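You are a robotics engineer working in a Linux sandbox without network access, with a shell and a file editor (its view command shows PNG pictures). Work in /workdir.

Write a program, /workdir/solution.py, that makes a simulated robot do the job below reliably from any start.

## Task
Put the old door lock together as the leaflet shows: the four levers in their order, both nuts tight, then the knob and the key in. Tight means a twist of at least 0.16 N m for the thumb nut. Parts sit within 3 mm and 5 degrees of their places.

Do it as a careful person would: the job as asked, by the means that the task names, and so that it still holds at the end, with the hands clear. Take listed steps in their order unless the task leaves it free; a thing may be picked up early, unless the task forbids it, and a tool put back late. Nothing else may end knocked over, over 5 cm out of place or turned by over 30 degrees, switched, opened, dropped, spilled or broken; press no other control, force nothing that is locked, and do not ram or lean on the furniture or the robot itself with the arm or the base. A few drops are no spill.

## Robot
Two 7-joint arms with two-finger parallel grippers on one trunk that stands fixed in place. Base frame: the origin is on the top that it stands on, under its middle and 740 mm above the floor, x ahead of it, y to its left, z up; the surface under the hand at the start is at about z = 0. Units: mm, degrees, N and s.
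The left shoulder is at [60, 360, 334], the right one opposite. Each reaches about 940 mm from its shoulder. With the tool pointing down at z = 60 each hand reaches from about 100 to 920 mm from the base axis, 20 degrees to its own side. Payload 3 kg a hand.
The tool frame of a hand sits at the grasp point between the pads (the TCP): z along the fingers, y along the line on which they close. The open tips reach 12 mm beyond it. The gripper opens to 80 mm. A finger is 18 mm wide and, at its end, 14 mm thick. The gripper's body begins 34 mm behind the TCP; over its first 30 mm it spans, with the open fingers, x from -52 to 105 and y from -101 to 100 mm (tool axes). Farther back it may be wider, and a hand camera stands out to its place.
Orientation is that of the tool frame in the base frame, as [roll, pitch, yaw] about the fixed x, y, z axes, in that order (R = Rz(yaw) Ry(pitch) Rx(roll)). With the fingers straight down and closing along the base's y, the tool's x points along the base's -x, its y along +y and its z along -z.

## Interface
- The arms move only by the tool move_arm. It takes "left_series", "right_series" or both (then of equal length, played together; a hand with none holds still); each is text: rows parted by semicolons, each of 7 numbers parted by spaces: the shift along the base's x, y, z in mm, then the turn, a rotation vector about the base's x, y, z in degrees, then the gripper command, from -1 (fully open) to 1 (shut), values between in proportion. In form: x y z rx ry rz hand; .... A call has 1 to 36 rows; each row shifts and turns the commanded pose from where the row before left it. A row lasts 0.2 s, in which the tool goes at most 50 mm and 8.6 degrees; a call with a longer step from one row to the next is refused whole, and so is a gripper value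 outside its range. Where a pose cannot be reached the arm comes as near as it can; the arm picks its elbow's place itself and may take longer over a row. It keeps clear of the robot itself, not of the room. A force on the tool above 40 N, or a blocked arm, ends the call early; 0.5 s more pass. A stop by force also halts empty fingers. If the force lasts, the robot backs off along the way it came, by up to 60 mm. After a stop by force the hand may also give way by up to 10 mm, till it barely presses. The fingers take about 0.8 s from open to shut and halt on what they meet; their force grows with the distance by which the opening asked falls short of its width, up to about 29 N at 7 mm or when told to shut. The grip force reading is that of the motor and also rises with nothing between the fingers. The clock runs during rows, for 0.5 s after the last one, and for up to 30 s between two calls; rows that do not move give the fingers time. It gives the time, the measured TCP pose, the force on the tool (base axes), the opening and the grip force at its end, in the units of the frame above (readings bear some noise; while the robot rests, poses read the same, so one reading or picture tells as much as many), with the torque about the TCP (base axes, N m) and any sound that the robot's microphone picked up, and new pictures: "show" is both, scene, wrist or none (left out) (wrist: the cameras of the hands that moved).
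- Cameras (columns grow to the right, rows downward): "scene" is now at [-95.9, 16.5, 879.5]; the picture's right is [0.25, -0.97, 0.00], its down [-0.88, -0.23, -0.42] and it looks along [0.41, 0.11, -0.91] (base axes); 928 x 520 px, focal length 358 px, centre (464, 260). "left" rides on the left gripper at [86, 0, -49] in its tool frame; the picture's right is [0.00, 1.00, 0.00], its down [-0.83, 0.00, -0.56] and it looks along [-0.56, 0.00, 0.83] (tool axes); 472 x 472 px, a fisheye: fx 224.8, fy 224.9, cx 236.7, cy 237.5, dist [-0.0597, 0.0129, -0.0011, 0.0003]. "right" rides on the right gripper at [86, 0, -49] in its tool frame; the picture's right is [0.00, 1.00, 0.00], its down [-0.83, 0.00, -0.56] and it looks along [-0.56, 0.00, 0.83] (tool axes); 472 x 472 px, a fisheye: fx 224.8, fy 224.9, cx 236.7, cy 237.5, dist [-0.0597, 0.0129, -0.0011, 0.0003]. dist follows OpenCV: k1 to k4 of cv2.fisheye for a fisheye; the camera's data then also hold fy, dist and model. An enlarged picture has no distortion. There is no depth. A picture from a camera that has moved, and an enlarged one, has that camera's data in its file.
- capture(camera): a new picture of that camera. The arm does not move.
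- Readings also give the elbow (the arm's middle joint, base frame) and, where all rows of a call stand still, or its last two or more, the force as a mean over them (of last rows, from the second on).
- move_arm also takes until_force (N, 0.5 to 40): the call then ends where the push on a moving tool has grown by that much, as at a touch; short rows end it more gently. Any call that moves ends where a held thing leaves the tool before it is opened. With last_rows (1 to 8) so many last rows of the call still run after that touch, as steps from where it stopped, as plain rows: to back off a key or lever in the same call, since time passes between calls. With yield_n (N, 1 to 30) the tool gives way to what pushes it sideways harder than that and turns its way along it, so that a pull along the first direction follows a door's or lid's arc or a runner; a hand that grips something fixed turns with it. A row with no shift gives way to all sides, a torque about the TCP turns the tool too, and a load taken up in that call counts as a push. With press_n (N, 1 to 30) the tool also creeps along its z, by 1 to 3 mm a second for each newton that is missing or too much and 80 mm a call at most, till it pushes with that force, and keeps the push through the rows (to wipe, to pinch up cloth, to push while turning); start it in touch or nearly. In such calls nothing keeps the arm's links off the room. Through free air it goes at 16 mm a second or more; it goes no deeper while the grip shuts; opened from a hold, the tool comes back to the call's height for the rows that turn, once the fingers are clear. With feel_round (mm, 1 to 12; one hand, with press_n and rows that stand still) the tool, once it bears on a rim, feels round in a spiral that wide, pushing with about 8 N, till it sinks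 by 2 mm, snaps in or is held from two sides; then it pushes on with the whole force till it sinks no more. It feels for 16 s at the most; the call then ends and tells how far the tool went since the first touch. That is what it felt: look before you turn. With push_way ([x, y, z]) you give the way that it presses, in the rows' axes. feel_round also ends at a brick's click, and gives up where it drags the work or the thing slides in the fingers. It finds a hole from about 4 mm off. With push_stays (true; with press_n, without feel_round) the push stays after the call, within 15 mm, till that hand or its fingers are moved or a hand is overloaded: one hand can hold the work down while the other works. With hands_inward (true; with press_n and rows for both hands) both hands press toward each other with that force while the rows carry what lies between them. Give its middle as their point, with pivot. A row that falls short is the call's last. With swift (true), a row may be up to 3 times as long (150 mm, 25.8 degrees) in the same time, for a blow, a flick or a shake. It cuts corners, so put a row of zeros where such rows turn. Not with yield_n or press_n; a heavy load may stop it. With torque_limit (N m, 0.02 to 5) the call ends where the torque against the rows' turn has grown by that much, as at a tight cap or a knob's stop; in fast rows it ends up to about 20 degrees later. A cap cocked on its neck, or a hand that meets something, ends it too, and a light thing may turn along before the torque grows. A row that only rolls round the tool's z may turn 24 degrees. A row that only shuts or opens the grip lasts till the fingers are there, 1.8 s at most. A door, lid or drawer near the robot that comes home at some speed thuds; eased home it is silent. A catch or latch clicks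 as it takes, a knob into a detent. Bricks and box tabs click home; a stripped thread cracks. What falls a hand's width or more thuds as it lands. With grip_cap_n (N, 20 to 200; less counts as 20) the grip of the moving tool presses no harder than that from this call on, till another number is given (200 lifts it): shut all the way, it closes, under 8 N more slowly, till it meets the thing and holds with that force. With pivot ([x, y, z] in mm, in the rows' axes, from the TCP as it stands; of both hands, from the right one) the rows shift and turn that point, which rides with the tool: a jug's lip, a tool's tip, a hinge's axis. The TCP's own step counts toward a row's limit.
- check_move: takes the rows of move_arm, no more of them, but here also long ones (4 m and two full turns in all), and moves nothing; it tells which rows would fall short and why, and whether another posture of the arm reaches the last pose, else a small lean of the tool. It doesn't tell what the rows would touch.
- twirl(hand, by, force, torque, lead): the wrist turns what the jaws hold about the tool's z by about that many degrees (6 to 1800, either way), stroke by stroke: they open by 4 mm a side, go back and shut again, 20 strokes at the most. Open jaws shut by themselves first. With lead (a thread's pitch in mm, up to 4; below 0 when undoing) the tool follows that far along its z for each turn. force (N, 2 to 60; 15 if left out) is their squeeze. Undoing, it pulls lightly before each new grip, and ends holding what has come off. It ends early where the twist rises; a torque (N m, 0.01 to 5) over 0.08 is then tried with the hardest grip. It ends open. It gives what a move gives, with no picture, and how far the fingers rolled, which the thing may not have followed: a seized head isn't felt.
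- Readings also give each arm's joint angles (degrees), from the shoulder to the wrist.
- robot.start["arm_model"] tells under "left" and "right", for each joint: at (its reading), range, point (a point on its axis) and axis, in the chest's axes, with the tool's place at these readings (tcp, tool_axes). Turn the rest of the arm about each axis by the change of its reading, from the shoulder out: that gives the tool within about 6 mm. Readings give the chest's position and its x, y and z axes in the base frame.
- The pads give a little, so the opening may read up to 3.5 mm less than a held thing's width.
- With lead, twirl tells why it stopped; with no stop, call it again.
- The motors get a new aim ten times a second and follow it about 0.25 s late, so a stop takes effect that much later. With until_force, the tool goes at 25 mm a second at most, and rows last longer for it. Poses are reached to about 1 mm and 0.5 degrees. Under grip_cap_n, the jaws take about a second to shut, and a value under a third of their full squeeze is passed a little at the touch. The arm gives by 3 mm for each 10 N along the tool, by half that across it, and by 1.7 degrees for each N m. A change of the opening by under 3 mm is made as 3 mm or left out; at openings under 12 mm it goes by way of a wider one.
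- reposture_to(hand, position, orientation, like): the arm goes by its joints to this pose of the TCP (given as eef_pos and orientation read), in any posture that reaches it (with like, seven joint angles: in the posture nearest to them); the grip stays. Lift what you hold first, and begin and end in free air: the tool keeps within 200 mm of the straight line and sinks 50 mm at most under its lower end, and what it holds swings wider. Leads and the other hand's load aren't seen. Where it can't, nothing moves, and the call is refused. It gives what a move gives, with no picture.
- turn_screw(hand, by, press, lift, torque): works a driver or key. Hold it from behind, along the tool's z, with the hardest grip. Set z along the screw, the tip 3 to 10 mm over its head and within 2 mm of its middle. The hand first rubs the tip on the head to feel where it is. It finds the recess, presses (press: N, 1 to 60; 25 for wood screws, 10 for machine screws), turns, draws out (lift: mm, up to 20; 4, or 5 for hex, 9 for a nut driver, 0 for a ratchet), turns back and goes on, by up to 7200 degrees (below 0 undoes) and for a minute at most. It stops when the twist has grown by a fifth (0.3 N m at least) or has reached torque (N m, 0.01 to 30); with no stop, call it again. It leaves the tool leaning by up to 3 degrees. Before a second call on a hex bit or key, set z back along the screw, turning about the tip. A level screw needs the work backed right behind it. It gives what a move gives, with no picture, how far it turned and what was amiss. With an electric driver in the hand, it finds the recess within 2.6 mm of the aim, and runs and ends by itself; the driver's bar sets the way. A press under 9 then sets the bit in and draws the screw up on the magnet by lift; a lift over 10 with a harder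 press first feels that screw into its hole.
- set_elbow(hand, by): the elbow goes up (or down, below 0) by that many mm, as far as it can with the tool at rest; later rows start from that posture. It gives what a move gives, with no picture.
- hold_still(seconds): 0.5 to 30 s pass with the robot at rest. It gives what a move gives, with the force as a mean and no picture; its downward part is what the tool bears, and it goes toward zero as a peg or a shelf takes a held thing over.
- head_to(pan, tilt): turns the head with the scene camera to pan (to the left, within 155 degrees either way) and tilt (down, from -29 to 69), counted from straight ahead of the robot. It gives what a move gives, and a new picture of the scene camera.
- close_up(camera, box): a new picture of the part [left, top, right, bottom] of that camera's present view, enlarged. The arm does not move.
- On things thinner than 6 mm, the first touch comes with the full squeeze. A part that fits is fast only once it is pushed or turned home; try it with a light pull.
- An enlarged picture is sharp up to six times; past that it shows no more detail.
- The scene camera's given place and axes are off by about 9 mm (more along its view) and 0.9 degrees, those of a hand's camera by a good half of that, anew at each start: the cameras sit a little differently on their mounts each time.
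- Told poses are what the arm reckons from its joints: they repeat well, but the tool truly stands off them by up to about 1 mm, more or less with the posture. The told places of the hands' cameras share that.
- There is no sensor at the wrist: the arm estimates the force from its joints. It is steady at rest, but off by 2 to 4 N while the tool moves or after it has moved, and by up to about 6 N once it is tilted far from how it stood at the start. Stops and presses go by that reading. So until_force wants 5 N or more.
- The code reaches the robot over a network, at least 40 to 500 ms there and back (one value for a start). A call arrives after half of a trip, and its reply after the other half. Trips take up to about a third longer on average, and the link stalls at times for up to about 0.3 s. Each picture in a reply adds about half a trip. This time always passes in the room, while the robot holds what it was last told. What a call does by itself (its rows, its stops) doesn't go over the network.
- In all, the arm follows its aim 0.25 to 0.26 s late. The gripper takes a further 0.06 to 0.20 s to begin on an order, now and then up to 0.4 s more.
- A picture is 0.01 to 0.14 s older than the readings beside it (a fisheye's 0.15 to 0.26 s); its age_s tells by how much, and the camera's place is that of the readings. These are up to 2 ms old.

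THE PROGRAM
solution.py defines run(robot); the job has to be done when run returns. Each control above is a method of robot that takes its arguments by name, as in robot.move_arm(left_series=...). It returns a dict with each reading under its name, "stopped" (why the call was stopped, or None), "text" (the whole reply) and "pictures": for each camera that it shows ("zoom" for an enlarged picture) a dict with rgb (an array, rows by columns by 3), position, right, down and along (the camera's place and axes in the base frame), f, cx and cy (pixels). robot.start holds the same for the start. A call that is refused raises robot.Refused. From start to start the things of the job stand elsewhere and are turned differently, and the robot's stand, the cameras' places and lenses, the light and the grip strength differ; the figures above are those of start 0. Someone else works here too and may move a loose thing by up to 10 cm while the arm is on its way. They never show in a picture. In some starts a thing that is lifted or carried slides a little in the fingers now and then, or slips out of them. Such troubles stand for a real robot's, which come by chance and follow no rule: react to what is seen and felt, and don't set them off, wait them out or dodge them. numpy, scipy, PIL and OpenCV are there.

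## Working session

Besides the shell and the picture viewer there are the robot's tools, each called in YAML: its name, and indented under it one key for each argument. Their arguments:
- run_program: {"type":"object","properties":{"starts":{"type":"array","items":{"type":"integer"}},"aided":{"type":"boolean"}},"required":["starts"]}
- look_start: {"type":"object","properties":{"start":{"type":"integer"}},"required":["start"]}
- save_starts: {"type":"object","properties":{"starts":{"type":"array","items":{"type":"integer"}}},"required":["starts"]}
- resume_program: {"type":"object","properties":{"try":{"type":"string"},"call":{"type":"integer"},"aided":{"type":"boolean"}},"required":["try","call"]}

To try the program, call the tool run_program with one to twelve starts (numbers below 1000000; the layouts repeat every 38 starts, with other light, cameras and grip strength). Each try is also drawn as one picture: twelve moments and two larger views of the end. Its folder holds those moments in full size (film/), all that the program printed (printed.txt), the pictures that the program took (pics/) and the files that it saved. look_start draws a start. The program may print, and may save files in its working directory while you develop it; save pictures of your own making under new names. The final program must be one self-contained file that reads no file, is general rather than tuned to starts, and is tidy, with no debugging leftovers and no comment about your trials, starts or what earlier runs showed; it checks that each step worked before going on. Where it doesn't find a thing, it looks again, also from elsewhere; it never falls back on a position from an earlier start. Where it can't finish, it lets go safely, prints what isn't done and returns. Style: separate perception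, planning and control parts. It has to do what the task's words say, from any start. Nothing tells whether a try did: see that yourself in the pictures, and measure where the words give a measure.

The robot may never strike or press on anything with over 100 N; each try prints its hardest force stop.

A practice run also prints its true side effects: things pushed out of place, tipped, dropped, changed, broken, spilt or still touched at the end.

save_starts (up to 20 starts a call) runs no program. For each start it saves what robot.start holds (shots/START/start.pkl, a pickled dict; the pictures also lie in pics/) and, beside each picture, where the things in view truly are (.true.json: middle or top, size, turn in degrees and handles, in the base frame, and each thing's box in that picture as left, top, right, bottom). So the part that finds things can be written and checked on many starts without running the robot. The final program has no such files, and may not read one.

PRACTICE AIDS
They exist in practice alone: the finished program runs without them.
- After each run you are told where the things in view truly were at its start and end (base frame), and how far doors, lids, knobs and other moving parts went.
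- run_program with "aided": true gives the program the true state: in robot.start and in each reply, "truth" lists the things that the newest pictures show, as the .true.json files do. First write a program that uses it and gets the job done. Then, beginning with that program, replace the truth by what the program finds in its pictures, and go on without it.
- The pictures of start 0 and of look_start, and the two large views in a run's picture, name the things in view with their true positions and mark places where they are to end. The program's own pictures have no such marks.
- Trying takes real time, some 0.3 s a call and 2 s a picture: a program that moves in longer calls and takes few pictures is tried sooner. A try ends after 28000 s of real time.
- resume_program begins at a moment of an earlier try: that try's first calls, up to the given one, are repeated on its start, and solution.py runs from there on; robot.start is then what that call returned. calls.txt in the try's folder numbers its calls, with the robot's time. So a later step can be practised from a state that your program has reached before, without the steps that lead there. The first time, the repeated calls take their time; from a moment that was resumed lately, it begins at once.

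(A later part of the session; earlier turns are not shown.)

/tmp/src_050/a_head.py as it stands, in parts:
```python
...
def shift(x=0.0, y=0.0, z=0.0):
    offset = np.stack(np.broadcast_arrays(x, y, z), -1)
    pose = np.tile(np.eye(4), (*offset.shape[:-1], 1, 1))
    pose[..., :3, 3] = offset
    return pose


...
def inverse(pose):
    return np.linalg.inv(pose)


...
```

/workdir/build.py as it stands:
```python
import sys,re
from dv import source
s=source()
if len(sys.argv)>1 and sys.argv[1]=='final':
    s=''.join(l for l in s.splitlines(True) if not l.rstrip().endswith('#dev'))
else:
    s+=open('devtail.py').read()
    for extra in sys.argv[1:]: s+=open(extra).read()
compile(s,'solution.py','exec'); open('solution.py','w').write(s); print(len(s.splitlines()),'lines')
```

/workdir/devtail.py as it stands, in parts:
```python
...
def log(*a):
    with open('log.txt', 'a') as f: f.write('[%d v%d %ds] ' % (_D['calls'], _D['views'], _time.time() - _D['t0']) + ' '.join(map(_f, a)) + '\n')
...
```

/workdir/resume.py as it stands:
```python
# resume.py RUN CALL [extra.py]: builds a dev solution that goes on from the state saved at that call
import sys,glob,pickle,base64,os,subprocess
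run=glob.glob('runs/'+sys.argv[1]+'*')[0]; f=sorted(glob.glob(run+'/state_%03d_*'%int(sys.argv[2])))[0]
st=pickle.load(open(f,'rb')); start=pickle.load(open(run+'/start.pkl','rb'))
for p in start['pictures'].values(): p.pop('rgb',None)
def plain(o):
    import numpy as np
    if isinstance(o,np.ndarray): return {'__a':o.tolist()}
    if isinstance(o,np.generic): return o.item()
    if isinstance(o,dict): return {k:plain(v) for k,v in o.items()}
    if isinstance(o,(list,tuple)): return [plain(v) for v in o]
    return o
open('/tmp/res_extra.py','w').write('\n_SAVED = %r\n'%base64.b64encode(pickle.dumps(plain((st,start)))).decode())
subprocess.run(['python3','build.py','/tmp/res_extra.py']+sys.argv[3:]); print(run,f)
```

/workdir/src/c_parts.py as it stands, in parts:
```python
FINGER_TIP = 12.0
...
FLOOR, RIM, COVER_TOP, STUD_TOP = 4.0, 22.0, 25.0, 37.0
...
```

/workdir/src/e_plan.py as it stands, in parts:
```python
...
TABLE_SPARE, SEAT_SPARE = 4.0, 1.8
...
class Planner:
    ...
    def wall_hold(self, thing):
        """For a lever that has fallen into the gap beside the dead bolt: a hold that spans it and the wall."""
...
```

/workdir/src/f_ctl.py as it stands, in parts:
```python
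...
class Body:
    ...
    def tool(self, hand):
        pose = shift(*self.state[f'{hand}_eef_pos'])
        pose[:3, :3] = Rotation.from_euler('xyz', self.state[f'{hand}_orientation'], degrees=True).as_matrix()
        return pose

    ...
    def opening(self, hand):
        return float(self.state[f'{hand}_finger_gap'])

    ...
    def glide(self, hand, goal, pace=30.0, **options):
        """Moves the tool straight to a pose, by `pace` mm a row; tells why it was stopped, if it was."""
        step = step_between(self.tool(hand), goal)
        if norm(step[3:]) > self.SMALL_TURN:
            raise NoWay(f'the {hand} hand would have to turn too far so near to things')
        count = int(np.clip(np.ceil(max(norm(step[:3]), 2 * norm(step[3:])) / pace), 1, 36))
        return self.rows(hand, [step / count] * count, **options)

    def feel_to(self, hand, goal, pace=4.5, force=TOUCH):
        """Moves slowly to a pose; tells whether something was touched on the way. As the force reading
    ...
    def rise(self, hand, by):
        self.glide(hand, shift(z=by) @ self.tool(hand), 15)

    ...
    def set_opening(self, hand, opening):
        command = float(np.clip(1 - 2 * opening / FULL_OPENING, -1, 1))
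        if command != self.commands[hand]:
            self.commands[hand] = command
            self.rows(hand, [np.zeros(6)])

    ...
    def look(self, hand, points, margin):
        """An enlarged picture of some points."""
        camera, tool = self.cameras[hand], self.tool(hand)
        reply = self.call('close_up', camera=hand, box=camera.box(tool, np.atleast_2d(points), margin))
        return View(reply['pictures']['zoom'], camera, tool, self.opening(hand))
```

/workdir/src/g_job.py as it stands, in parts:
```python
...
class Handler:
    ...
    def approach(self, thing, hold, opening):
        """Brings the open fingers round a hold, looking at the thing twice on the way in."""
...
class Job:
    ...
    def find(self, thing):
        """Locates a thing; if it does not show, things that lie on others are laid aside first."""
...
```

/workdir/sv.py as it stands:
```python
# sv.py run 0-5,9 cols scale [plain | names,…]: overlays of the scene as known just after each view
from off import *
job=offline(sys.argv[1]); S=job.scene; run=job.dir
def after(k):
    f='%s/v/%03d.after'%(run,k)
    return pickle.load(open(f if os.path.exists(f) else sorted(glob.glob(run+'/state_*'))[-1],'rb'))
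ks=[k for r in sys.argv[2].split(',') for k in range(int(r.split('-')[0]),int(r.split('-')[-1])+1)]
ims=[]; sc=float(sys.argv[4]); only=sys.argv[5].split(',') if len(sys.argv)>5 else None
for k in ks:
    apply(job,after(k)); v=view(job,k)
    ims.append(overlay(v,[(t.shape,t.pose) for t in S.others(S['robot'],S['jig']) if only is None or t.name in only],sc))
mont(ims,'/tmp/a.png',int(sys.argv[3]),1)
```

```bash
cd /workdir && ls runs | tail -3 && cut -c1-230 runs/054_start43/log.txt | head -70
```

```text
053_start37
053_start43
054_start43
[462 v2 825s] refine black lever 0.69 <259.8 80.5 22.3 | 43.5 -0.3 -89.8> [0.69 0.57 0.57 0.56 0.55 0.54]
[462 v2 825s] sits? black lever [-19.15  12.03  -5.46  -0.18 -43.47   0.25]
[470 v3 847s] track black lever 0.75 [-0.12  0.66  0.43  0.72  0.13 -0.05]
[471 v3 848s] approach 22 False [-0.32  0.25 -0.43  0.02 -0.03 -0.02]
[472 v4 849s] track black lever 0.69 [-0.29  0.26  0.47 -0.45 -0.39  0.5 ]
[474 v4 851s] approach 0 False [ 0.03 -0.15  0.16 -0.03 -0.14 -0.03]
[475 v4 852s] deeper [-0.07 -0.25 -2.84 -0.04  0.36 -0.03]
[476 v4 867s] wall <-19.6 -49.7 26.2 | 179.8 0.2 0.2> 5.70 [-0.6, 0.0, 1.4]
[478 v5 873s] wall <-20.3 -49.1 27.3 | 179.7 0.2 0.3> 5.70 [1.0, 0.3, -5.9]
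[480 v6 878s] wall <-19.6 -49.4 29.8 | 179.5 0.2 0.4> 5.70 [1.7, 0.3, -7.6]
[482 v7 884s] wall <-19.7 -49.0 32.5 | 179.5 0.2 0.3> 5.70 [2.6, 0.7, -9.2]
[484 v8 890s] wall <-20.4 -49.2 35.8 | 179.5 0.2 0.3> 6.20 [0.1, 0.1, -7.4]
[486 v9 895s] wall <-20.1 -49.0 39.2 | 179.5 0.2 0.4> 6.20 [0.3, 0.0, -7.6]
[488 v10 899s] TROUBLE the black lever does not come up the wall 
[494 v12 934s] refine black lever 0.50 <260.7 80.9 31.1 | 38.5 0.4 -86.5> [0.5  0.37 0.36 0.26 0.25 0.25]
[494 v12 934s] sits? black lever [-18.17  12.39   3.42   1.59 -38.47   3.19]
[497 v13 949s] track black lever 0.77 [-0.31  0.17  0.31  0.16  0.02 -0.05]
[498 v13 950s] approach 22 False [ 0.35 -0.74 -0.31  0.18 -0.01 -0.02]
[499 v14 951s] track black lever 0.78 [ 0.09 -0.47 -0.12 -0.31 -0.59 -0.05]
[504 v14 957s] stopped move_arm stopped in row 9 (right hand): the force on the tool changed by as much as was asked; the commanded pose now lies on the row's line, as far along as the tool got
[505 v14 963s] stopped move_arm stopped in row 2 (right hand): the force on the tool changed by as much as was asked; the commanded pose now lies on the row's line, as far along as the tool got
[505 v14 963s] approach 0 True [ 0.07 -0.18  3.93 -0.02 -0.02  0.03]
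[505 v14 963s] TROUBLE the fingers do not get to the black lever 
[510 v16 995s] refine black lever 0.56 <260.3 81.1 30.0 | 37.8 0.6 -86.5> [0.56 0.5  0.5  0.5  0.5  0.5 ]
[510 v16 995s] sits? black lever [-18.5   12.56   2.27   1.77 -37.72   3.18]
[516 v17 1013s] track black lever 0.87 [ 0.35 -0.38  0.72 -0.75 -0.09 -0.14]
[517 v17 1014s] approach 22 False [-0.03 -0.17 -0.1  -0.21 -0.21  0.17]
[518 v18 1015s] track black lever 0.66 [-0.29  0.52  0.4   0.45 -0.37  0.04]
[522 v18 1020s] stopped move_arm stopped in row 8 (right hand): the force on the tool changed by as much as was asked; the commanded pose now lies on the row's line, as far along as the tool got
[523 v18 1026s] stopped move_arm stopped in row 2 (right hand): the force on the tool changed by as much as was asked; the commanded pose now lies on the row's line, as far along as the tool got
[523 v18 1026s] approach 0 True [ 0.88 -0.    2.85  0.33 -0.34  0.13]
[523 v18 1026s] TROUBLE the fingers do not get to the black lever 
[528 v20 1066s] refine black lever 0.80 <260.5 81.5 30.7 | 38.4 0.0 -86.4> [0.8  0.57 0.55 0.55 0.54 0.54]
[528 v20 1066s] sits? black lever [-18.36  12.98   2.97   1.32 -38.42   3.41]
[535 v21 1086s] track black lever 0.82 [ 0.33 -0.59  0.38 -0.01  0.43 -0.14]
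[536 v21 1088s] approach 22 False [0.12 0.33 0.61 0.05 0.08 0.07]
[537 v22 1088s] track black lever 0.67 [ 0.22  0.25  0.39  0.25 -0.   -0.04]
[539 v22 1092s] stopped move_arm stopped in row 8 (left hand): the force on the tool changed by as much as was asked; the commanded pose now lies on the row's line, as far along as the tool got
[540 v22 1098s] stopped move_arm stopped in row 2 (left hand): the force on the tool changed by as much as was asked; the commanded pose now lies on the row's line, as far along as the tool got
[540 v22 1098s] approach 0 True [ 0.37 -0.86  4.19 -0.4  -0.22  0.1 ]
[540 v22 1098s] TROUBLE the fingers do not get to the black lever 
[545 v24 1140s] refine black lever 0.69 <261.0 81.0 30.9 | 38.2 0.3 -86.5> [0.69 0.55 0.55 0.54 0.54 0.54]
[545 v24 1140s] sits? black lever [-17.86  12.47   3.23   1.52 -38.15   3.18]
[548 v25 1158s] track black lever 0.71 [ 0.16 -0.58  0.18  0.15 -0.23  0.07]
[549 v25 1159s] approach 22 False [-0.01  0.25 -0.44 -0.12  0.14  0.15]
[550 v26 1160s] track black lever 0.71 [-0.01 -0.05  0.24 -0.11 -0.47 -0.05]
[552 v26 1164s] stopped move_arm stopped in row 9 (left hand): the force on the tool changed by as much as was asked; the commanded pose now lies on the row's line, as far along as the tool got
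[553 v26 1170s] stopped move_arm stopped in row 2 (left hand): the force on the tool changed by as much as was asked; the commanded pose now lies on the row's line, as far along as the tool got
[553 v26 1170s] approach 0 True [-0.21 -0.07  3.77 -0.01  0.    0.1 ]
[553 v26 1170s] TROUBLE the fingers do not get to the black lever 
[562 v28 1219s] refine black lever 0.60 <261.2 81.4 27.4 | 38.7 0.3 -86.6> [0.6  0.57 0.56 0.54 0.54 0.53]
[562 v28 1219s] sits? black lever [-17.59  13.47  -0.32   1.51 -39.1    3.18]
[565 v29 1238s] track black lever 0.66 [-0.32  1.39  1.01  1.71  0.62  0.34]
[566 v29 1240s] approach 22 False [ 0.39 -0.32 -1.06 -0.08 -0.1  -0.11]
[567 v30 1240s] track black lever 0.65 [-0.17  0.22  1.05 -0.48 -0.17  0.02]
[569 v30 1246s] stopped move_arm stopped in row 9 (right hand): the force on the tool changed by as much as was asked; the commanded pose now lies on the row's line, as far along as the tool got
[570 v30 1255s] stopped move_arm stopped in row 2 (right hand): the force on the tool changed by as much as was asked; the commanded pose now lies on the row's line, as far along as the tool got
[570 v30 1255s] approach 0 True [ 0.22  0.11  2.87  0.01 -0.14 -0.03]
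[570 v30 1255s] TROUBLE the fingers do not get to the black lever 
[575 v32 1289s] refine black lever 0.53 <260.6 81.1 31.0 | 37.9 0.3 -86.5> [0.53 0.49 0.49 0.49 0.45 0.45]
[575 v32 1289s] sits? black lever [-18.22  12.6    3.31   1.56 -37.83   3.23]
[581 v33 1311s] track black lever 0.86 [ 0.06  0.04  0.23 -0.01 -0.31 -0.01]
[582 v33 1312s] approach 22 False [ 0.46 -0.09  0.08  0.04 -0.08 -0.06]
[583 v34 1313s] track black lever 0.67 [-0.1   0.04  0.24  0.2  -0.21  0.02]
[586 v34 1319s] stopped move_arm stopped in row 8 (right hand): the force on the tool changed by as much as was asked; the commanded pose now lies on the row's line, as far along as the tool got
[587 v34 1325s] stopped move_arm stopped in row 2 (right hand): the force on the tool changed by as much as was asked; the commanded pose now lies on the row's line, as far along as the tool got
[587 v34 1325s] approach 0 True [ 0.76  0.62  3.83 -0.16  0.03  0.12]
[587 v34 1325s] TROUBLE the fingers do not get to the black lever 
[592 v36 1367s] refine black lever 0.79 <260.5 81.2 31.0 | 38.4 0.5 -86.5> [0.79 0.56 0.55 0.55 0.54 0.54]
[592 v36 1367s] sits? black lever [-18.34  12.74   3.3    1.67 -38.35   3.11]
```

```bash
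cd /workdir && grep -n "wall_hold" -A32 src/e_plan.py | head -80; grep -n "def attempt" -A22 src/e_plan.py
```

```text
314:    def wall_hold(self, thing):
315-        """For a lever that has fallen into the gap beside the dead bolt: a hold that spans it and the wall."""
316-        case = self.scene['case'].pose
317-        x, y, z = carry(inverse(case), thing.corners).T
318-        if 'lever' not in thing.name or abs(y.min() - BOLT_WALL) > 4 or np.ptp(y) > 25 or np.abs(x).max() > 75:
319-            return None
320-        steps = lattice(range(-20, 21, 4), np.arange(FLOOR, z.max() - 1.5, 0.5), (0, 180))
321-        offers = [Hold(hand, inverse(thing.pose) @ case @ shift(x.mean() + aside, BOLT_WALL, height + FINGER_TIP)
322-                       @ yaw(turn) @ pitch(180), 2 * (y.max() - BOLT_WALL), abs(aside) / 10 + 2 * height)
323-                  for aside, height, turn in steps for hand in HANDS]
324-        return next(iter(self.holds(thing, thing.pose[None], offers, SEAT_SPARE, 1000)[0]), None)
325-
326-    def push(self, thing):
327-        """A push that brings a thing which cannot be gripped toward where it can."""
328-        points, room = carry(thing.pose, thinned(thing.shape.cloud, 300)), self.room(HANDS[0], thing)
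329-        low, high = np.reshape(self.scene.table, (2, 2)).T
330-        pushes = []
331-        for angle in range(0, 360, 30):
332-            ways = np.outer(np.arange(0, 101, 10), yaw(angle)[:3, 0])
333-            crowded = np.sum(room.tree.query(points + ways[:, None])[0] < 5, 1)
334-            ends = (thing.middle + ways)[:, :2]
335-            free = np.logical_and.accumulate(crowded <= crowded[0]) & (np.minimum(ends - low, high - ends).min(1) > 60)
336-            ways = ways[free][3::2]
337-            holds = self.holds(thing, shift(*ways.T) @ thing.pose, self.offers(thing), TABLE_SPARE, 30)
338-            costs = [norm(way) / 50 + 10 / max(len(some), 1e-3) for way, some in zip(ways, holds)]
339-            if min(costs, default=np.inf) < 15:
340-                pushes += [push._replace(cost=push.cost + min(costs)) for hand in HANDS
341-                           for push in self._pushes(hand, thing, ways[np.argmin(costs)])]
342-        if not pushes:
343-            raise Trouble(f'there is no way to grip the {thing.name}')
344-        return cheapest(pushes, 1)[0]
345-
346-    def _pushes(self, hand, thing, way):
173:    def attempt(self, hand, tool):
174-        """Makes a tool pose, and those like it, less welcome if something goes wrong there."""
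175-        try:
176-            yield
177-        except Trouble:
178-            self.failures[hand].append(tool)
179-            raise
180-
181-    def station(self, hand, x, aside, z):
182-        """A tool pose and posture high over the table, from which the camera looks down at it."""
183-        arm, side = self.arms[hand], np.sign(self.arms[hand].shoulder[1])
184-        tool = yaw(np.clip(side * (aside - 360) / 12, -15, 15)) @ pitch(198)
185-        tool[:3, 3] = [x, side * aside, z] - tool[:3, :3] @ self.body.cameras[hand].mount[:3, 3]
186-        return tool, arm.solve(tool[None], arm.first_guess(tool[None], 0))[0][0]
187-
188-    def room(self, hand, *without, parked=None):
189-        """The room of one arm, without some things. The other arm counts as parked unless it holds something."""
190-        other = other_hand(hand)
191-        parked = other not in self.body.loads if parked is None else parked
192-        posture = self.parks[other][1] if parked else self.body.posture(other)
193-        gripper = carry(self.arms[other].chain(posture)[0][0], [(0, -60, -70), (0, 60, -70), (70, 0, -65), (0, 0, -15)])
194-        balls = (np.concatenate([self.arms[other].balls(posture)[0], gripper]), [*Arm.BALL_RADII, 50, 50, 42, 30])
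195-        return Room(self.scene.table, self.scene.others(*without), balls)
```

```bash
cd /workdir && python3 sv.py 054_start43 2,4-12 4 0.8
```

```text
(no output)
```

View /tmp/a.png

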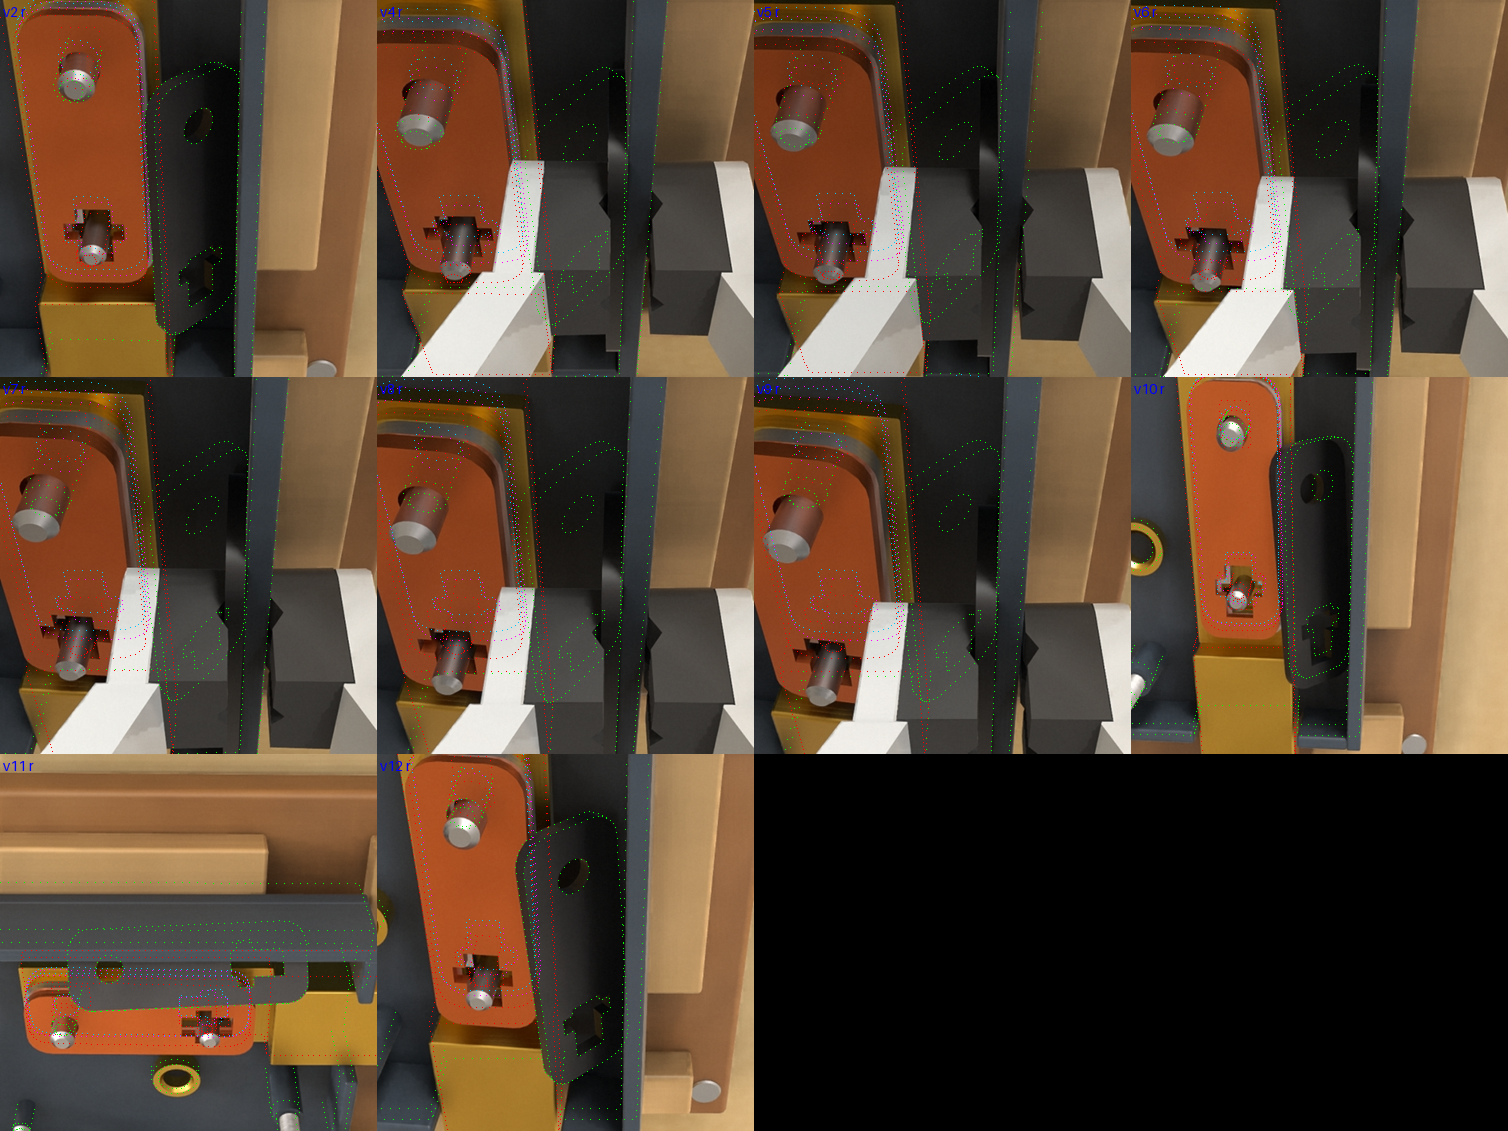

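```bash
cd /workdir && grep -n "RIM\b.*=\|^[A-Z_, ]* = " src/c_parts.py src/a_head.py src/e_plan.py | cut -c1-200 | head -50; grep -n "def lever" -A22 src/c_parts.py; grep -n "def case" -A22 src/c_parts.py; grep -n "def gripper_shape" -A22 src/*.py
```

```text
src/c_parts.py:1:FINGER_TIP = 12.0
src/c_parts.py:2:FULL_OPENING = 80
src/c_parts.py:10:BODY_PROFILE = [(side * x, z) for side in (1, -1) for x, z in ((22, -34), (27, -46), (31, -100))]
src/c_parts.py:11:BUMP_PROFILE = (-52, -46), (-52, -81), (-26, -46), (-26, -81)
src/c_parts.py:12:CAMERA_PROFILE = (92, -50), (107, -69), (87, -83), (28, -97), (26, -86), (74, -62)
src/c_parts.py:13:GRIPPER_BULK = np.concatenate([across_gripper(BODY_PROFILE, 101, 9), across_gripper(BUMP_PROFILE, 18, 3),
src/c_parts.py:15:SHUT_PADS = Shape([block(-7.6, 9.8, -6.9, 6.9, -6.5, 8.4, 'black'), block(9.8, 10.2, -8.2, 8.2, -6.5, 8.4, 'black')],
src/c_parts.py:169:FLOOR, RIM, COVER_TOP, STUD_TOP = 4.0, 22.0, 25.0, 37.0
src/c_parts.py:170:PIVOT, KEY_WAY, KNOB_WAY, STUDS = (0, -22), (-28, 5), (40, 0), ((-58, 5.5), (56, -34))
src/c_parts.py:171:LATCH_WAY, BOLT_WALL = 28.1, -49.0
src/c_parts.py:172:BOLT_PLATE, LEVER_PLATE = 3.0, 2.5
src/c_parts.py:173:JIG_HEIGHT = 12.0
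src/c_parts.py:174:THREAD_PITCH = 1.0
src/c_parts.py:226:SQUARE = rectangle(-4.13, 4.13, -4.13, 4.13)
src/c_parts.py:228:SOCKET = Shape([prism(circle(0, 0, 7.55), 20.2, 20.3, 'brass')], [(SQUARE, 20.3, 1)], 0.6)
src/c_parts.py:268:SPINDLE = Shape([block(-3.7, 3.7, -3.7, 3.7, 0, 19, 'mirror')], spacing=0.6)
src/c_parts.py:269:SPINDLE_PLAY = 3.0
src/c_parts.py:283:KEY_IN_BLOCK = shift(48, 0, 5)
src/c_parts.py:284:KEY_BIT = Shape([block(-12.5, -3, -1.3, 1.3, 5, 19.5, 'mirror')], spacing=1.0)
src/c_parts.py:310:LEAFLET_FACE = shift(y=-96) @ roll(np.degrees(np.arctan2(265, 96 + 38)))
src/a_head.py:19:X, Y, Z = np.eye(3)
src/a_head.py:20:HANDS = ('left', 'right')
src/e_plan.py:7:    BALL_RADII = np.array([85, 75, 75, 75, 72, 72, 60, 62, 80, 58])
src/e_plan.py:8:    LEEWAY = np.array([12, 12, 12, 6, 12, 12, 15])
src/e_plan.py:125:STANDOFF, OVERHANG, STEEPEST = 65.0, 5.0, 62.0
src/e_plan.py:126:TABLE_SPARE, SEAT_SPARE = 4.0, 1.8
src/e_plan.py:128:FOOT_KEEP_OUT, FOOT_LEVEL = 109.0, 22.0
src/e_plan.py:129:GRIPPER_OUTLINE = np.concatenate([GRIPPER_BULK, across_gripper(lattice((-9, 9), (FINGER_TIP, -8)), 54, 5)])
213:def lever_kind(material, gate):
214-    half = [(-23.3, 3.3), (gate - 1.9, 3.3), (gate - 1.9, 5.7), (gate + 1.9, 5.7), (gate + 1.9, 3.3), (-10.6, 3.3)]
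215-    window = [(x, -y) for x, y in half] + half[::-1]
216-    holes = [(outline, z, facing) for outline in (window, circle(19, 0, 3.45, 16))
217-             for z, facing in ((LEVER_PLATE, 1), (0, -1))]
218-    shape = Shape([prism(rounded(-29, 29, -10, 10, 5.4), 0, LEVER_PLATE, material)], holes, 1.5)
219-    sites = [Site((x, 0, LEVER_PLATE / 2), Y, 20, insets, cost + abs(x - 3) / 10, (abs(x) / 1.5, 0, 0))
220-             for x in (0, 3, 6.5, -5, 13, -13) for insets, cost in (((4, 2.9), 0), ((0.6,), 5))]
221-    sites.append(Site((0, 0, LEVER_PLATE / 2), X, 58, (2.9, 0.6), 6, (0, 4, 0)))
222-    sites += [Site((0, y, LEVER_PLATE / 2), Z, LEVER_PLATE, (2.5,), 6, (22, 0, 0)) for y in (7.5, -7.5)]
223-    return Kind(shape, [shift(z=LEVER_PLATE) @ roll(180)], sites=sites, leans=(-15, 15), sway=45, height=15)
224-
225-
226-SQUARE = rectangle(-4.13, 4.13, -4.13, 4.13)
227-# The follower's top, as it shows through the cover.
228-SOCKET = Shape([prism(circle(0, 0, 7.55), 20.2, 20.3, 'brass')], [(SQUARE, 20.3, 1)], 0.6)
229-
230-
231-def follower_kind():
232-    shape = Shape([lathed(0, 0, [(9.05, 0), (9.05, 18.8), (7.55, 20.3)], 'brass', 32),
233-                   block(-3.1, 3.1, -21.9, 21.9, 4.9, 9.7, 'brass')], [(SQUARE, 20.3, 1), (SQUARE, 0, -1)], 1.2)
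234-    sites = [Site((0, 0, 12), X, 18.1, (6.5,), 0, (0, 0, 4)), Site((0, 0, 15), X, 18.1, (3.5,), 0.7, turn=30),
235-             Site((0, 0, 10.15), Z, 20.3, (6.5,), 1)]
181:def case_kind():
182-    walls = [(-75, 75, -52.5, -49), (-75, 75, 49, 52.5), (71.5, 75, -49, 49),
183-             (-75, -71.5, -49, -36), (-75, -71.5, -8, 19), (-75, -71.5, 37, 49)]
184-    solids = [block(-75, 75, -52.5, 52.5, 0, FLOOR, 'iron')] + [block(*wall, 0, RIM, 'iron') for wall in walls]
185-    solids += [prism(circle(*KNOB_WAY, 12.2), FLOOR, 7.4, 'iron'), prism(circle(*KEY_WAY, 6.6), FLOOR, 9.3, 'brass'),
186-               pin(*PIVOT, 3, FLOOR, 21.4), pin(16, 20.9, 2.5, FLOOR, 15.1), pin(16, 35.3, 2.5, FLOOR, 15.1)]
187-    for x, y in STUDS:
188-        solids += [prism(circle(x, y, 4, 16), FLOOR, RIM, 'iron'), pin(x, y, 2.55, RIM, STUD_TOP)]
189-    holes = [(circle(*KNOB_WAY, 10), 7.4, 1), (circle(*KEY_WAY, 4.7), 9.3, 1)]
190-    return Kind(Shape(solids, holes), height=JIG_HEIGHT)
191-
192-
193-def jig_kind():
194-    solids = [block(-99.4, 99.4, -76.8, 76.8, -JIG_HEIGHT, 0, 'wood')]
195-    for side in (1, -1):
196-        solids.append(block(-50, 50, side * 53.8, side * 66.4, 0, 9, 'wood'))
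197-        solids += [block(end * 76, end * 89, side * 40.3, side * 66.3, 0, 9, 'wood') for end in (1, -1)]
198-    return Kind(Shape(solids, spacing=3))
199-
200-
201-def dead_bolt_kind():
202-    shape = Shape([block(-50, -14, -13, 13, 0, 11.3, 'brass'), block(-14, 50, -13, 13, 0, 2.9, 'brass'),
203-                   pin(2, 0, 2.5, 2.9, 16.3)], [(rectangle(33, 42.9, -3.5, 3.5), 2.9, 1),
src/c_parts.py:20:def gripper_shape(opening):
src/c_parts.py-21-    """The gripper in its tool frame, without its camera."""
src/c_parts.py-22-    solids = [Solid(across_gripper(BODY_PROFILE, 101), 'white'), Solid(across_gripper(BUMP_PROFILE, 18), 'black')]
src/c_parts.py-23-    for side in (1, -1):
src/c_parts.py-24-        inner, outer, root = side * (opening / 2 + np.array([0.3, 15, 27]))
src/c_parts.py-25-        solids.append(block(-9.3, 9.3, inner, outer, -6.5, FINGER_TIP, 'black'))
src/c_parts.py-26-        solids.append(Solid(np.concatenate([raised(rectangle(-9.3, 9.3, inner, outer), -6.5),
src/c_parts.py-27-                                            raised(rectangle(-11, 11, inner, root), -24),
src/c_parts.py-28-                                            raised(rectangle(-11, 11, inner, root), -34)]), 'white'))
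src/c_parts.py-29-    return Shape(solids, spacing=12)
src/c_parts.py-30-
src/c_parts.py-31-
src/c_parts.py-32-@functools.lru_cache(maxsize=None)
src/c_parts.py-33-def gripper_points(opening):
src/c_parts.py-34-    """Points all over the gripper and its camera."""
src/c_parts.py-35-    return np.concatenate([thinned(gripper_shape(opening).points, 130), GRIPPER_BULK])
src/c_parts.py-36-
src/c_parts.py-37-
src/c_parts.py-38-def gripper_clearance(tools, openings, points, stroke=0.0):
src/c_parts.py-39-    """How near the gripper comes to the points at each tool pose, on its straight way there,
src/c_parts.py-40-    and while each finger closes by a stroke."""
src/c_parts.py-41-    x, y, z = np.moveaxis(carry(inverse(tools), points).astype(np.float32), -1, 0)
src/c_parts.py-42-    beside = np.abs(y) - np.asarray(openings, np.float32)[..., None] / 2
```

```bash
cd /workdir && cat > /tmp/x.py <<'EOF'
def experiment(job):
    lever, body, case = job.scene['black lever'], job.body, job.scene['case'].pose
    job.find(lever)
    for over in (1.5, 0.5, 2.5):
        hold = job.planner.wall_hold(lever)
        log('hold', hold and hold.grip)
        hand = hold.hand
        job.handler.approach(lever, hold, hold.width + 2 * SEAT_SPARE)
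        def show(tag):
            log('wall', tag, inverse(case) @ body.tool(hand), body.opening(hand), body.state[hand + '_contact_force'])
            body.look(hand, lever.corners, 10)
        show('in')
        start = body.tool(hand)
        body.set_opening(hand, 8)
        show('narrow')
        out = case[:3, 1] * -(1.5 + 1.5)
        body.glide(hand, shift(*out) @ start, 1)
        show('press')
        top = case[2, 3] + RIM + FINGER_TIP
        body.glide(hand, shift(*out) @ shift(z=top - 2 - start[2, 3]) @ start, 1)
        show('up')
        body.glide(hand, shift(*out) @ shift(z=top + over - start[2, 3]) @ start, 1)
        show('over')
        body.set_opening(hand, 0)
        show('shut')
        if 0.8 < body.opening(hand) < 4.2:
            body.rise(hand, 30)
            show('lifted')
            break
        body.set_opening(hand, 30)
        body.rise(hand, 60)
        lever.inspected = False
        job.find(lever)
EOF
python3 resume.py 053_start43 456 /tmp/x.py
```

```text
2878 lines
runs/053_start43 runs/053_start43/state_456_end.pkl
```

resume_program:
  try: "runs/053_start43"
  call: 456
  aided: true

```text
start 43: the program ran to its end; ended at 1640 s after 36 calls; force stops 0; side effects: none; picture: runs/055_start43/film.png
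truly, at the start (base frame, mm): dead bolt middle [375.0, 358.0, 8.0], turned 95.0 degrees; brass lock lever middle [268.0, 452.0, 16.0], turned -17.0 degrees; steel lock lever middle [239.0, 356.0, 16.0], turned -17.0 degrees; copper lock lever middle [283.0, 499.0, 16.0], turned -17.0 degrees; black lock lever middle [253.0, 404.0, 16.0], turned -17.0 degrees; latch bolt middle [254.0, 415.0, 24.0], turned -117.0 degrees; brass follower middle [424.0, 248.0, 11.0], turned -145.0 degrees; lock cover middle [173.0, -172.0, 9.0], turned -27.0 degrees; white door knob middle [388.0, -118.0, 16.0], turned 86.0 degrees; iron door key middle [333.0, -255.0, 43.0], turned -105.0 degrees; thumb nut middle [37.0, -224.0, 8.0], turned 3.0 degrees; thumb nut middle [166.0, -18.0, 8.0], turned -165.0 degrees; leaflet middle [544.0, -54.0, 133.0], turned -79.0 degrees; lock case middle [300.0, 50.0, 30.0], turned -90.0 degrees
truly, at the end (base frame, mm): dead bolt middle [278.0, 89.0, 24.0], turned -90.0 degrees; brass lock lever middle [278.0, 69.0, 20.0], turned -91.0 degrees; steel lock lever middle [277.0, 69.0, 23.0], turned -90.0 degrees; copper lock lever middle [278.0, 69.0, 25.0], turned -90.0 degrees; black lock lever middle [256.0, 82.0, 26.0], turned -90.0 degrees; latch bolt middle [499.0, 558.0, 6.0], turned -133.0 degrees; brass follower middle [424.0, 248.0, 11.0], turned -145.0 degrees; lock cover middle [173.0, -172.0, 9.0], turned -27.0 degrees; white door knob middle [388.0, -118.0, 16.0], turned 86.0 degrees; iron door key middle [333.0, -255.0, 43.0], turned -105.0 degrees; thumb nut middle [37.0, -224.0, 8.0], turned 3.0 degrees; thumb nut middle [166.0, -18.0, 8.0], turned -165.0 degrees; lock case middle [299.0, 50.0, 30.0], turned -90.0 degrees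; lock parts board middle [248.0, 379.0, 8.0], turned -107.0 degrees; knob block middle [345.0, -208.0, 13.0], turned -105.0 degrees; leaflet middle [544.0, -54.0, 133.0], turned -79.0 degrees
Traceback (most recent call last):
  File "solution.py", line 2839, in run
    if '_SAVED' in globals(): globals().get('experiment', Job.run)(_resumed(robot))
                              ~~~~~~~~~~~~~~~~~~~~~~~~~~~~~~~~~~~~^^^^^^^^^^^^^^^^^
  File "solution.py", line 2852, in experiment
    hand = hold.hand
           ^^^^^^^^^
AttributeError: 'NoneType' object has no attribute 'hand'
```

```bash
cd /workdir && cut -c1-200 runs/055_start43/log.txt; python3 sv.py 055_start43 4-11 4 0.8
```

```text
[462 v2 40s] refine black lever 0.71 <259.7 80.6 23.1 | 43.2 -0.2 -89.7> [0.71 0.59 0.59 0.57 0.56 0.54]
[462 v2 41s] hold <12.0 5.9 18.9 | 136.8 -0.0 -0.2>
[470 v3 63s] track black lever 0.81 [ 0.01  0.26  0.23  0.29 -0.24 -0.13]
[471 v3 65s] approach 22 False [-1.58 -0.52 -0.07 -0.25 -0.16  0.16]
[472 v4 66s] track black lever 0.71 [-0.45  0.06  0.29 -0.4  -0.36  0.45]
[475 v4 68s] approach 0 False [-0.41  0.46 -0.5   0.15  0.2  -0.29]
[475 v4 68s] wall in <-20.0 -50.0 28.0 | -179.6 0.0 0.0> 35.90 [0.7, -0.3, 0.5]
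[477 v5 70s] wall narrow <-19.9 -50.0 28.0 | -179.6 0.0 0.0> 7.60 [0.2, -0.2, 0.2]
[479 v6 72s] wall press <-19.8 -51.5 28.0 | -179.5 0.1 -0.1> 8.40 [5.6, 0.4, -0.8]
[481 v7 77s] wall up <-19.7 -51.9 31.4 | -179.4 0.0 -0.2> 8.90 [8.9, -1.2, -2.3]
[483 v8 82s] wall over <-20.7 -55.7 35.9 | -179.8 0.1 0.3> 7.60 [1.5, -0.1, 0.1]
[485 v9 85s] wall shut <-20.7 -55.6 35.9 | -179.8 0.1 0.3> 0.00 [1.5, -0.2, -0.1]
[492 v12 116s] refine black lever 0.86 <252.4 84.0 26.5 | -88.0 14.9 90.1> [0.86 0.86 0.85 0.85 0.85 0.85]
[492 v12 116s] chosen <252.4 81.8 25.5 | -88.2 0.4 89.6> 70.81 36.06
[492 v12 117s] hold None
[492 v12 117s] Traceback (most recent call last):
  File "solution.py", line 2839, in run
    if '_SAVED' in globals(): globals().get('experiment', Job.run)(_resumed(robot))
                              ~~~~~~~~~~~~~~~~~~~~~~~~~~~~~~~~~~~~^^^^^^^^^^^^^^^^^
  File "solution.py", line 2852, in experiment
    hand = hold.hand
           ^^^^^^^^^
AttributeError: 'NoneType' object has no attribute 'hand'

[492 v12 117s] ===== end (272 MB)
```

View /tmp/a.png

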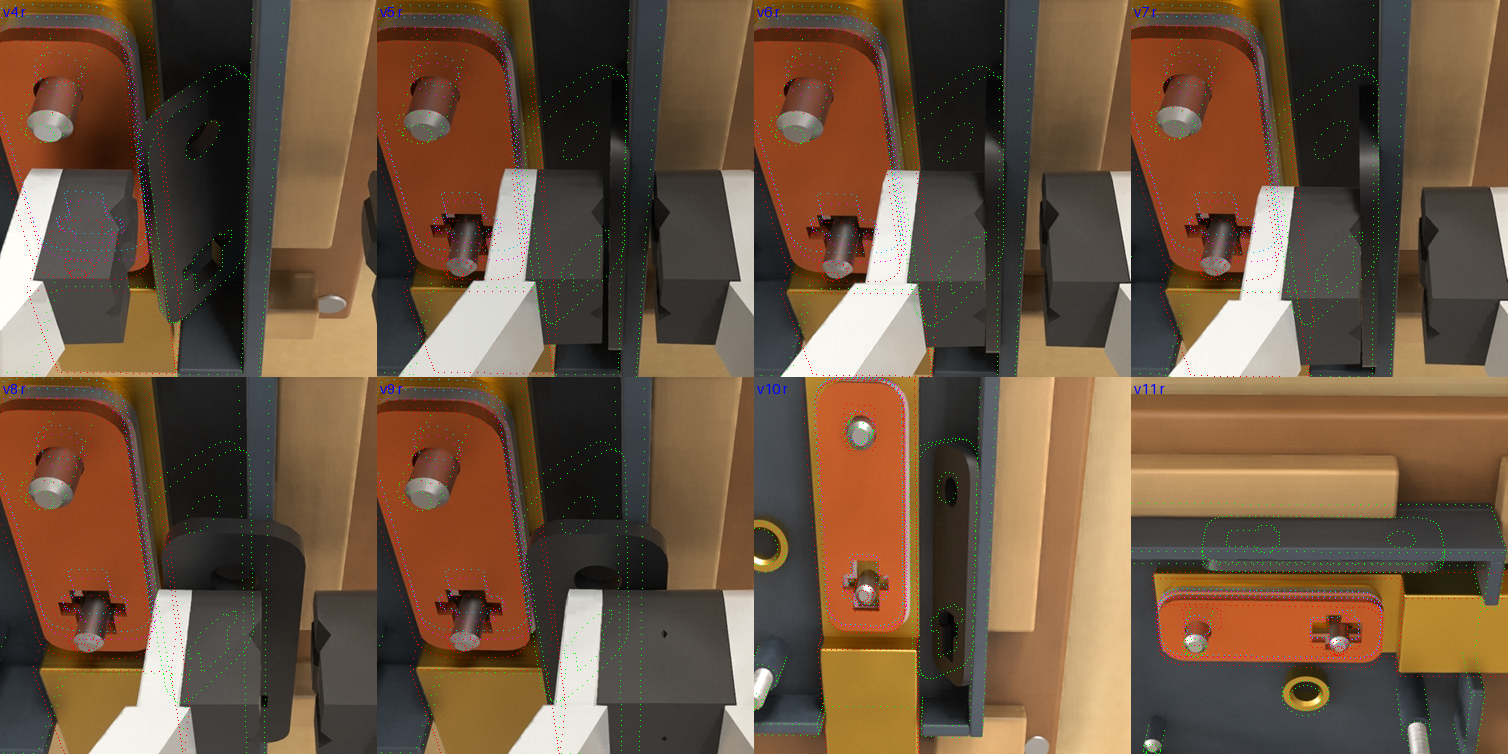

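```bash
cd /workdir && cat > /tmp/x.py <<'EOF'
def experiment(job):
    lever, body, case = job.scene['black lever'], job.body, job.scene['case'].pose
    job.find(lever)
    hold = job.planner.wall_hold(lever)
    hand = hold.hand
    job.handler.approach(lever, hold, hold.width + 2 * SEAT_SPARE)
    start = body.tool(hand)
    top = case[2, 3] + RIM + FINGER_TIP
    def show(tag):
        log('wall', tag, inverse(case) @ body.tool(hand), body.opening(hand), body.state[hand + '_contact_force'])
        body.look(hand, lever.corners, 10)
    for over in (0.3, 1.0, 1.7, 2.4):
        body.set_opening(hand, 8)
        body.glide(hand, shift(*case[:3, 1] * -2.5) @ start, 1)
        show('press')
        body.glide(hand, shift(z=top + over - body.tool(hand)[2, 3]) @ body.tool(hand), 1.5)
        show('over')
        body.set_opening(hand, 0)
        show('shut')
        if 0.8 < body.opening(hand) < 4.2:
            body.rise(hand, 30)
            show('lifted')
            break
        body.set_opening(hand, 36)
        body.glide(hand, shift(z=8) @ start, 3)
        body.feel_to(hand, start, 2)
        show('in')
EOF
python3 resume.py 053_start43 456 /tmp/x.py
```

```text
2872 lines
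runs/053_start43 runs/053_start43/state_456_end.pkl
```

resume_program:
  try: "runs/053_start43"
  call: 456
  aided: true

```text
start 43: the program ran to its end; ended at 1633 s after 30 calls; force stops 0; side effects: lk black is still touched; picture: runs/056_start43/film.png
truly, at the start (base frame, mm): dead bolt middle [375.0, 358.0, 8.0], turned 95.0 degrees; brass lock lever middle [268.0, 452.0, 16.0], turned -17.0 degrees; steel lock lever middle [239.0, 356.0, 16.0], turned -17.0 degrees; copper lock lever middle [283.0, 499.0, 16.0], turned -17.0 degrees; black lock lever middle [253.0, 404.0, 16.0], turned -17.0 degrees; latch bolt middle [254.0, 415.0, 24.0], turned -117.0 degrees; brass follower middle [424.0, 248.0, 11.0], turned -145.0 degrees; lock cover middle [173.0, -172.0, 9.0], turned -27.0 degrees; white door knob middle [388.0, -118.0, 16.0], turned 86.0 degrees; iron door key middle [333.0, -255.0, 43.0], turned -105.0 degrees; thumb nut middle [37.0, -224.0, 8.0], turned 3.0 degrees; thumb nut middle [166.0, -18.0, 8.0], turned -165.0 degrees; leaflet middle [544.0, -54.0, 133.0], turned -79.0 degrees; lock case middle [300.0, 50.0, 30.0], turned -90.0 degrees
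truly, at the end (base frame, mm): dead bolt middle [278.0, 89.0, 24.0], turned -90.0 degrees; brass lock lever middle [278.0, 69.0, 20.0], turned -91.0 degrees; steel lock lever middle [277.0, 69.0, 23.0], turned -90.0 degrees; copper lock lever middle [278.0, 69.0, 25.0], turned -90.0 degrees; black lock lever middle [248.0, 81.0, 59.0], turned -89.0 degrees; latch bolt middle [499.0, 558.0, 6.0], turned -133.0 degrees; brass follower middle [424.0, 248.0, 11.0], turned -145.0 degrees; lock cover middle [173.0, -172.0, 9.0], turned -27.0 degrees; white door knob middle [388.0, -118.0, 16.0], turned 86.0 degrees; iron door key middle [333.0, -255.0, 43.0], turned -105.0 degrees; thumb nut middle [37.0, -224.0, 8.0], turned 3.0 degrees; thumb nut middle [166.0, -18.0, 8.0], turned -165.0 degrees; lock case middle [299.0, 50.0, 30.0], turned -90.0 degrees; knob block middle [345.0, -208.0, 13.0], turned -105.0 degrees; leaflet middle [544.0, -54.0, 133.0], turned -79.0 degrees; lock parts board middle [248.0, 379.0, 8.0], turned -107.0 degrees
```

```bash
cd /workdir && cut -c1-200 runs/056_start43/log.txt; python3 sv.py 056_start43 4-15 4 0.8
```

```text
[462 v2 38s] refine black lever 0.69 <259.8 80.7 22.6 | 43.5 -0.1 -89.8> [0.69 0.6  0.57 0.57 0.55 0.54]
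[470 v3 61s] track black lever 0.80 [-0.06  0.45  0.38  0.37  0.14 -0.04]
[471 v3 62s] approach 22 False [-0.28  0.66  0.15 -0.34 -0.13 -0.03]
[472 v4 63s] track black lever 0.67 [-0.4   0.13  0.4  -0.43 -0.32  0.67]
[476 v4 66s] approach 0 False [ 0.03  0.36 -0.09  0.09  0.19  0.1 ]
[477 v4 67s] deeper [ 0.23  0.16 -3.09  0.1  -0.31  0.1 ]
[479 v4 72s] wall press <-19.9 -51.1 25.7 | -179.5 0.0 0.8> 7.80 [1.6, -0.2, -0.1]
[481 v5 78s] wall over <-19.9 -51.3 34.0 | -179.4 0.1 0.8> 8.10 [2.9, -0.3, 0.0]
[483 v6 82s] wall shut <-19.6 -48.8 34.8 | -179.2 0.1 0.5> 1.60 [6.7, -1.3, 0.3]
[485 v7 85s] wall lifted <-19.9 -52.6 63.6 | -179.5 0.0 0.9> 1.60 [0.4, 0.0, -1.5]
[486 v8 85s] ===== end (273 MB)Traceback (most recent call last):
  File "/workdir/sv.py", line 10, in <module>
    apply(job,after(k)); v=view(job,k)
                           ~~~~^^^^^^^
  File "/workdir/off.py", line 31, in view
    d=pickle.load(open('%s/v/%03d.pkl'%(job.dir,k),'rb')); p=dict(d['pic']); p['rgb']=np.array(Image.open('%s/v/%03d.png'%(job.dir,k)).convert('RGB'))
                  ~~~~^^^^^^^^^^^^^^^^^^^^^^^^^^^^^^^^^^
FileNotFoundError: [Errno 2] No such file or directory: 'runs/056_start43/v/008.pkl'
```

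```bash
cd /workdir; python3 sv.py 056_start43 4-7 4 0.8
```

```text
(no output)
```

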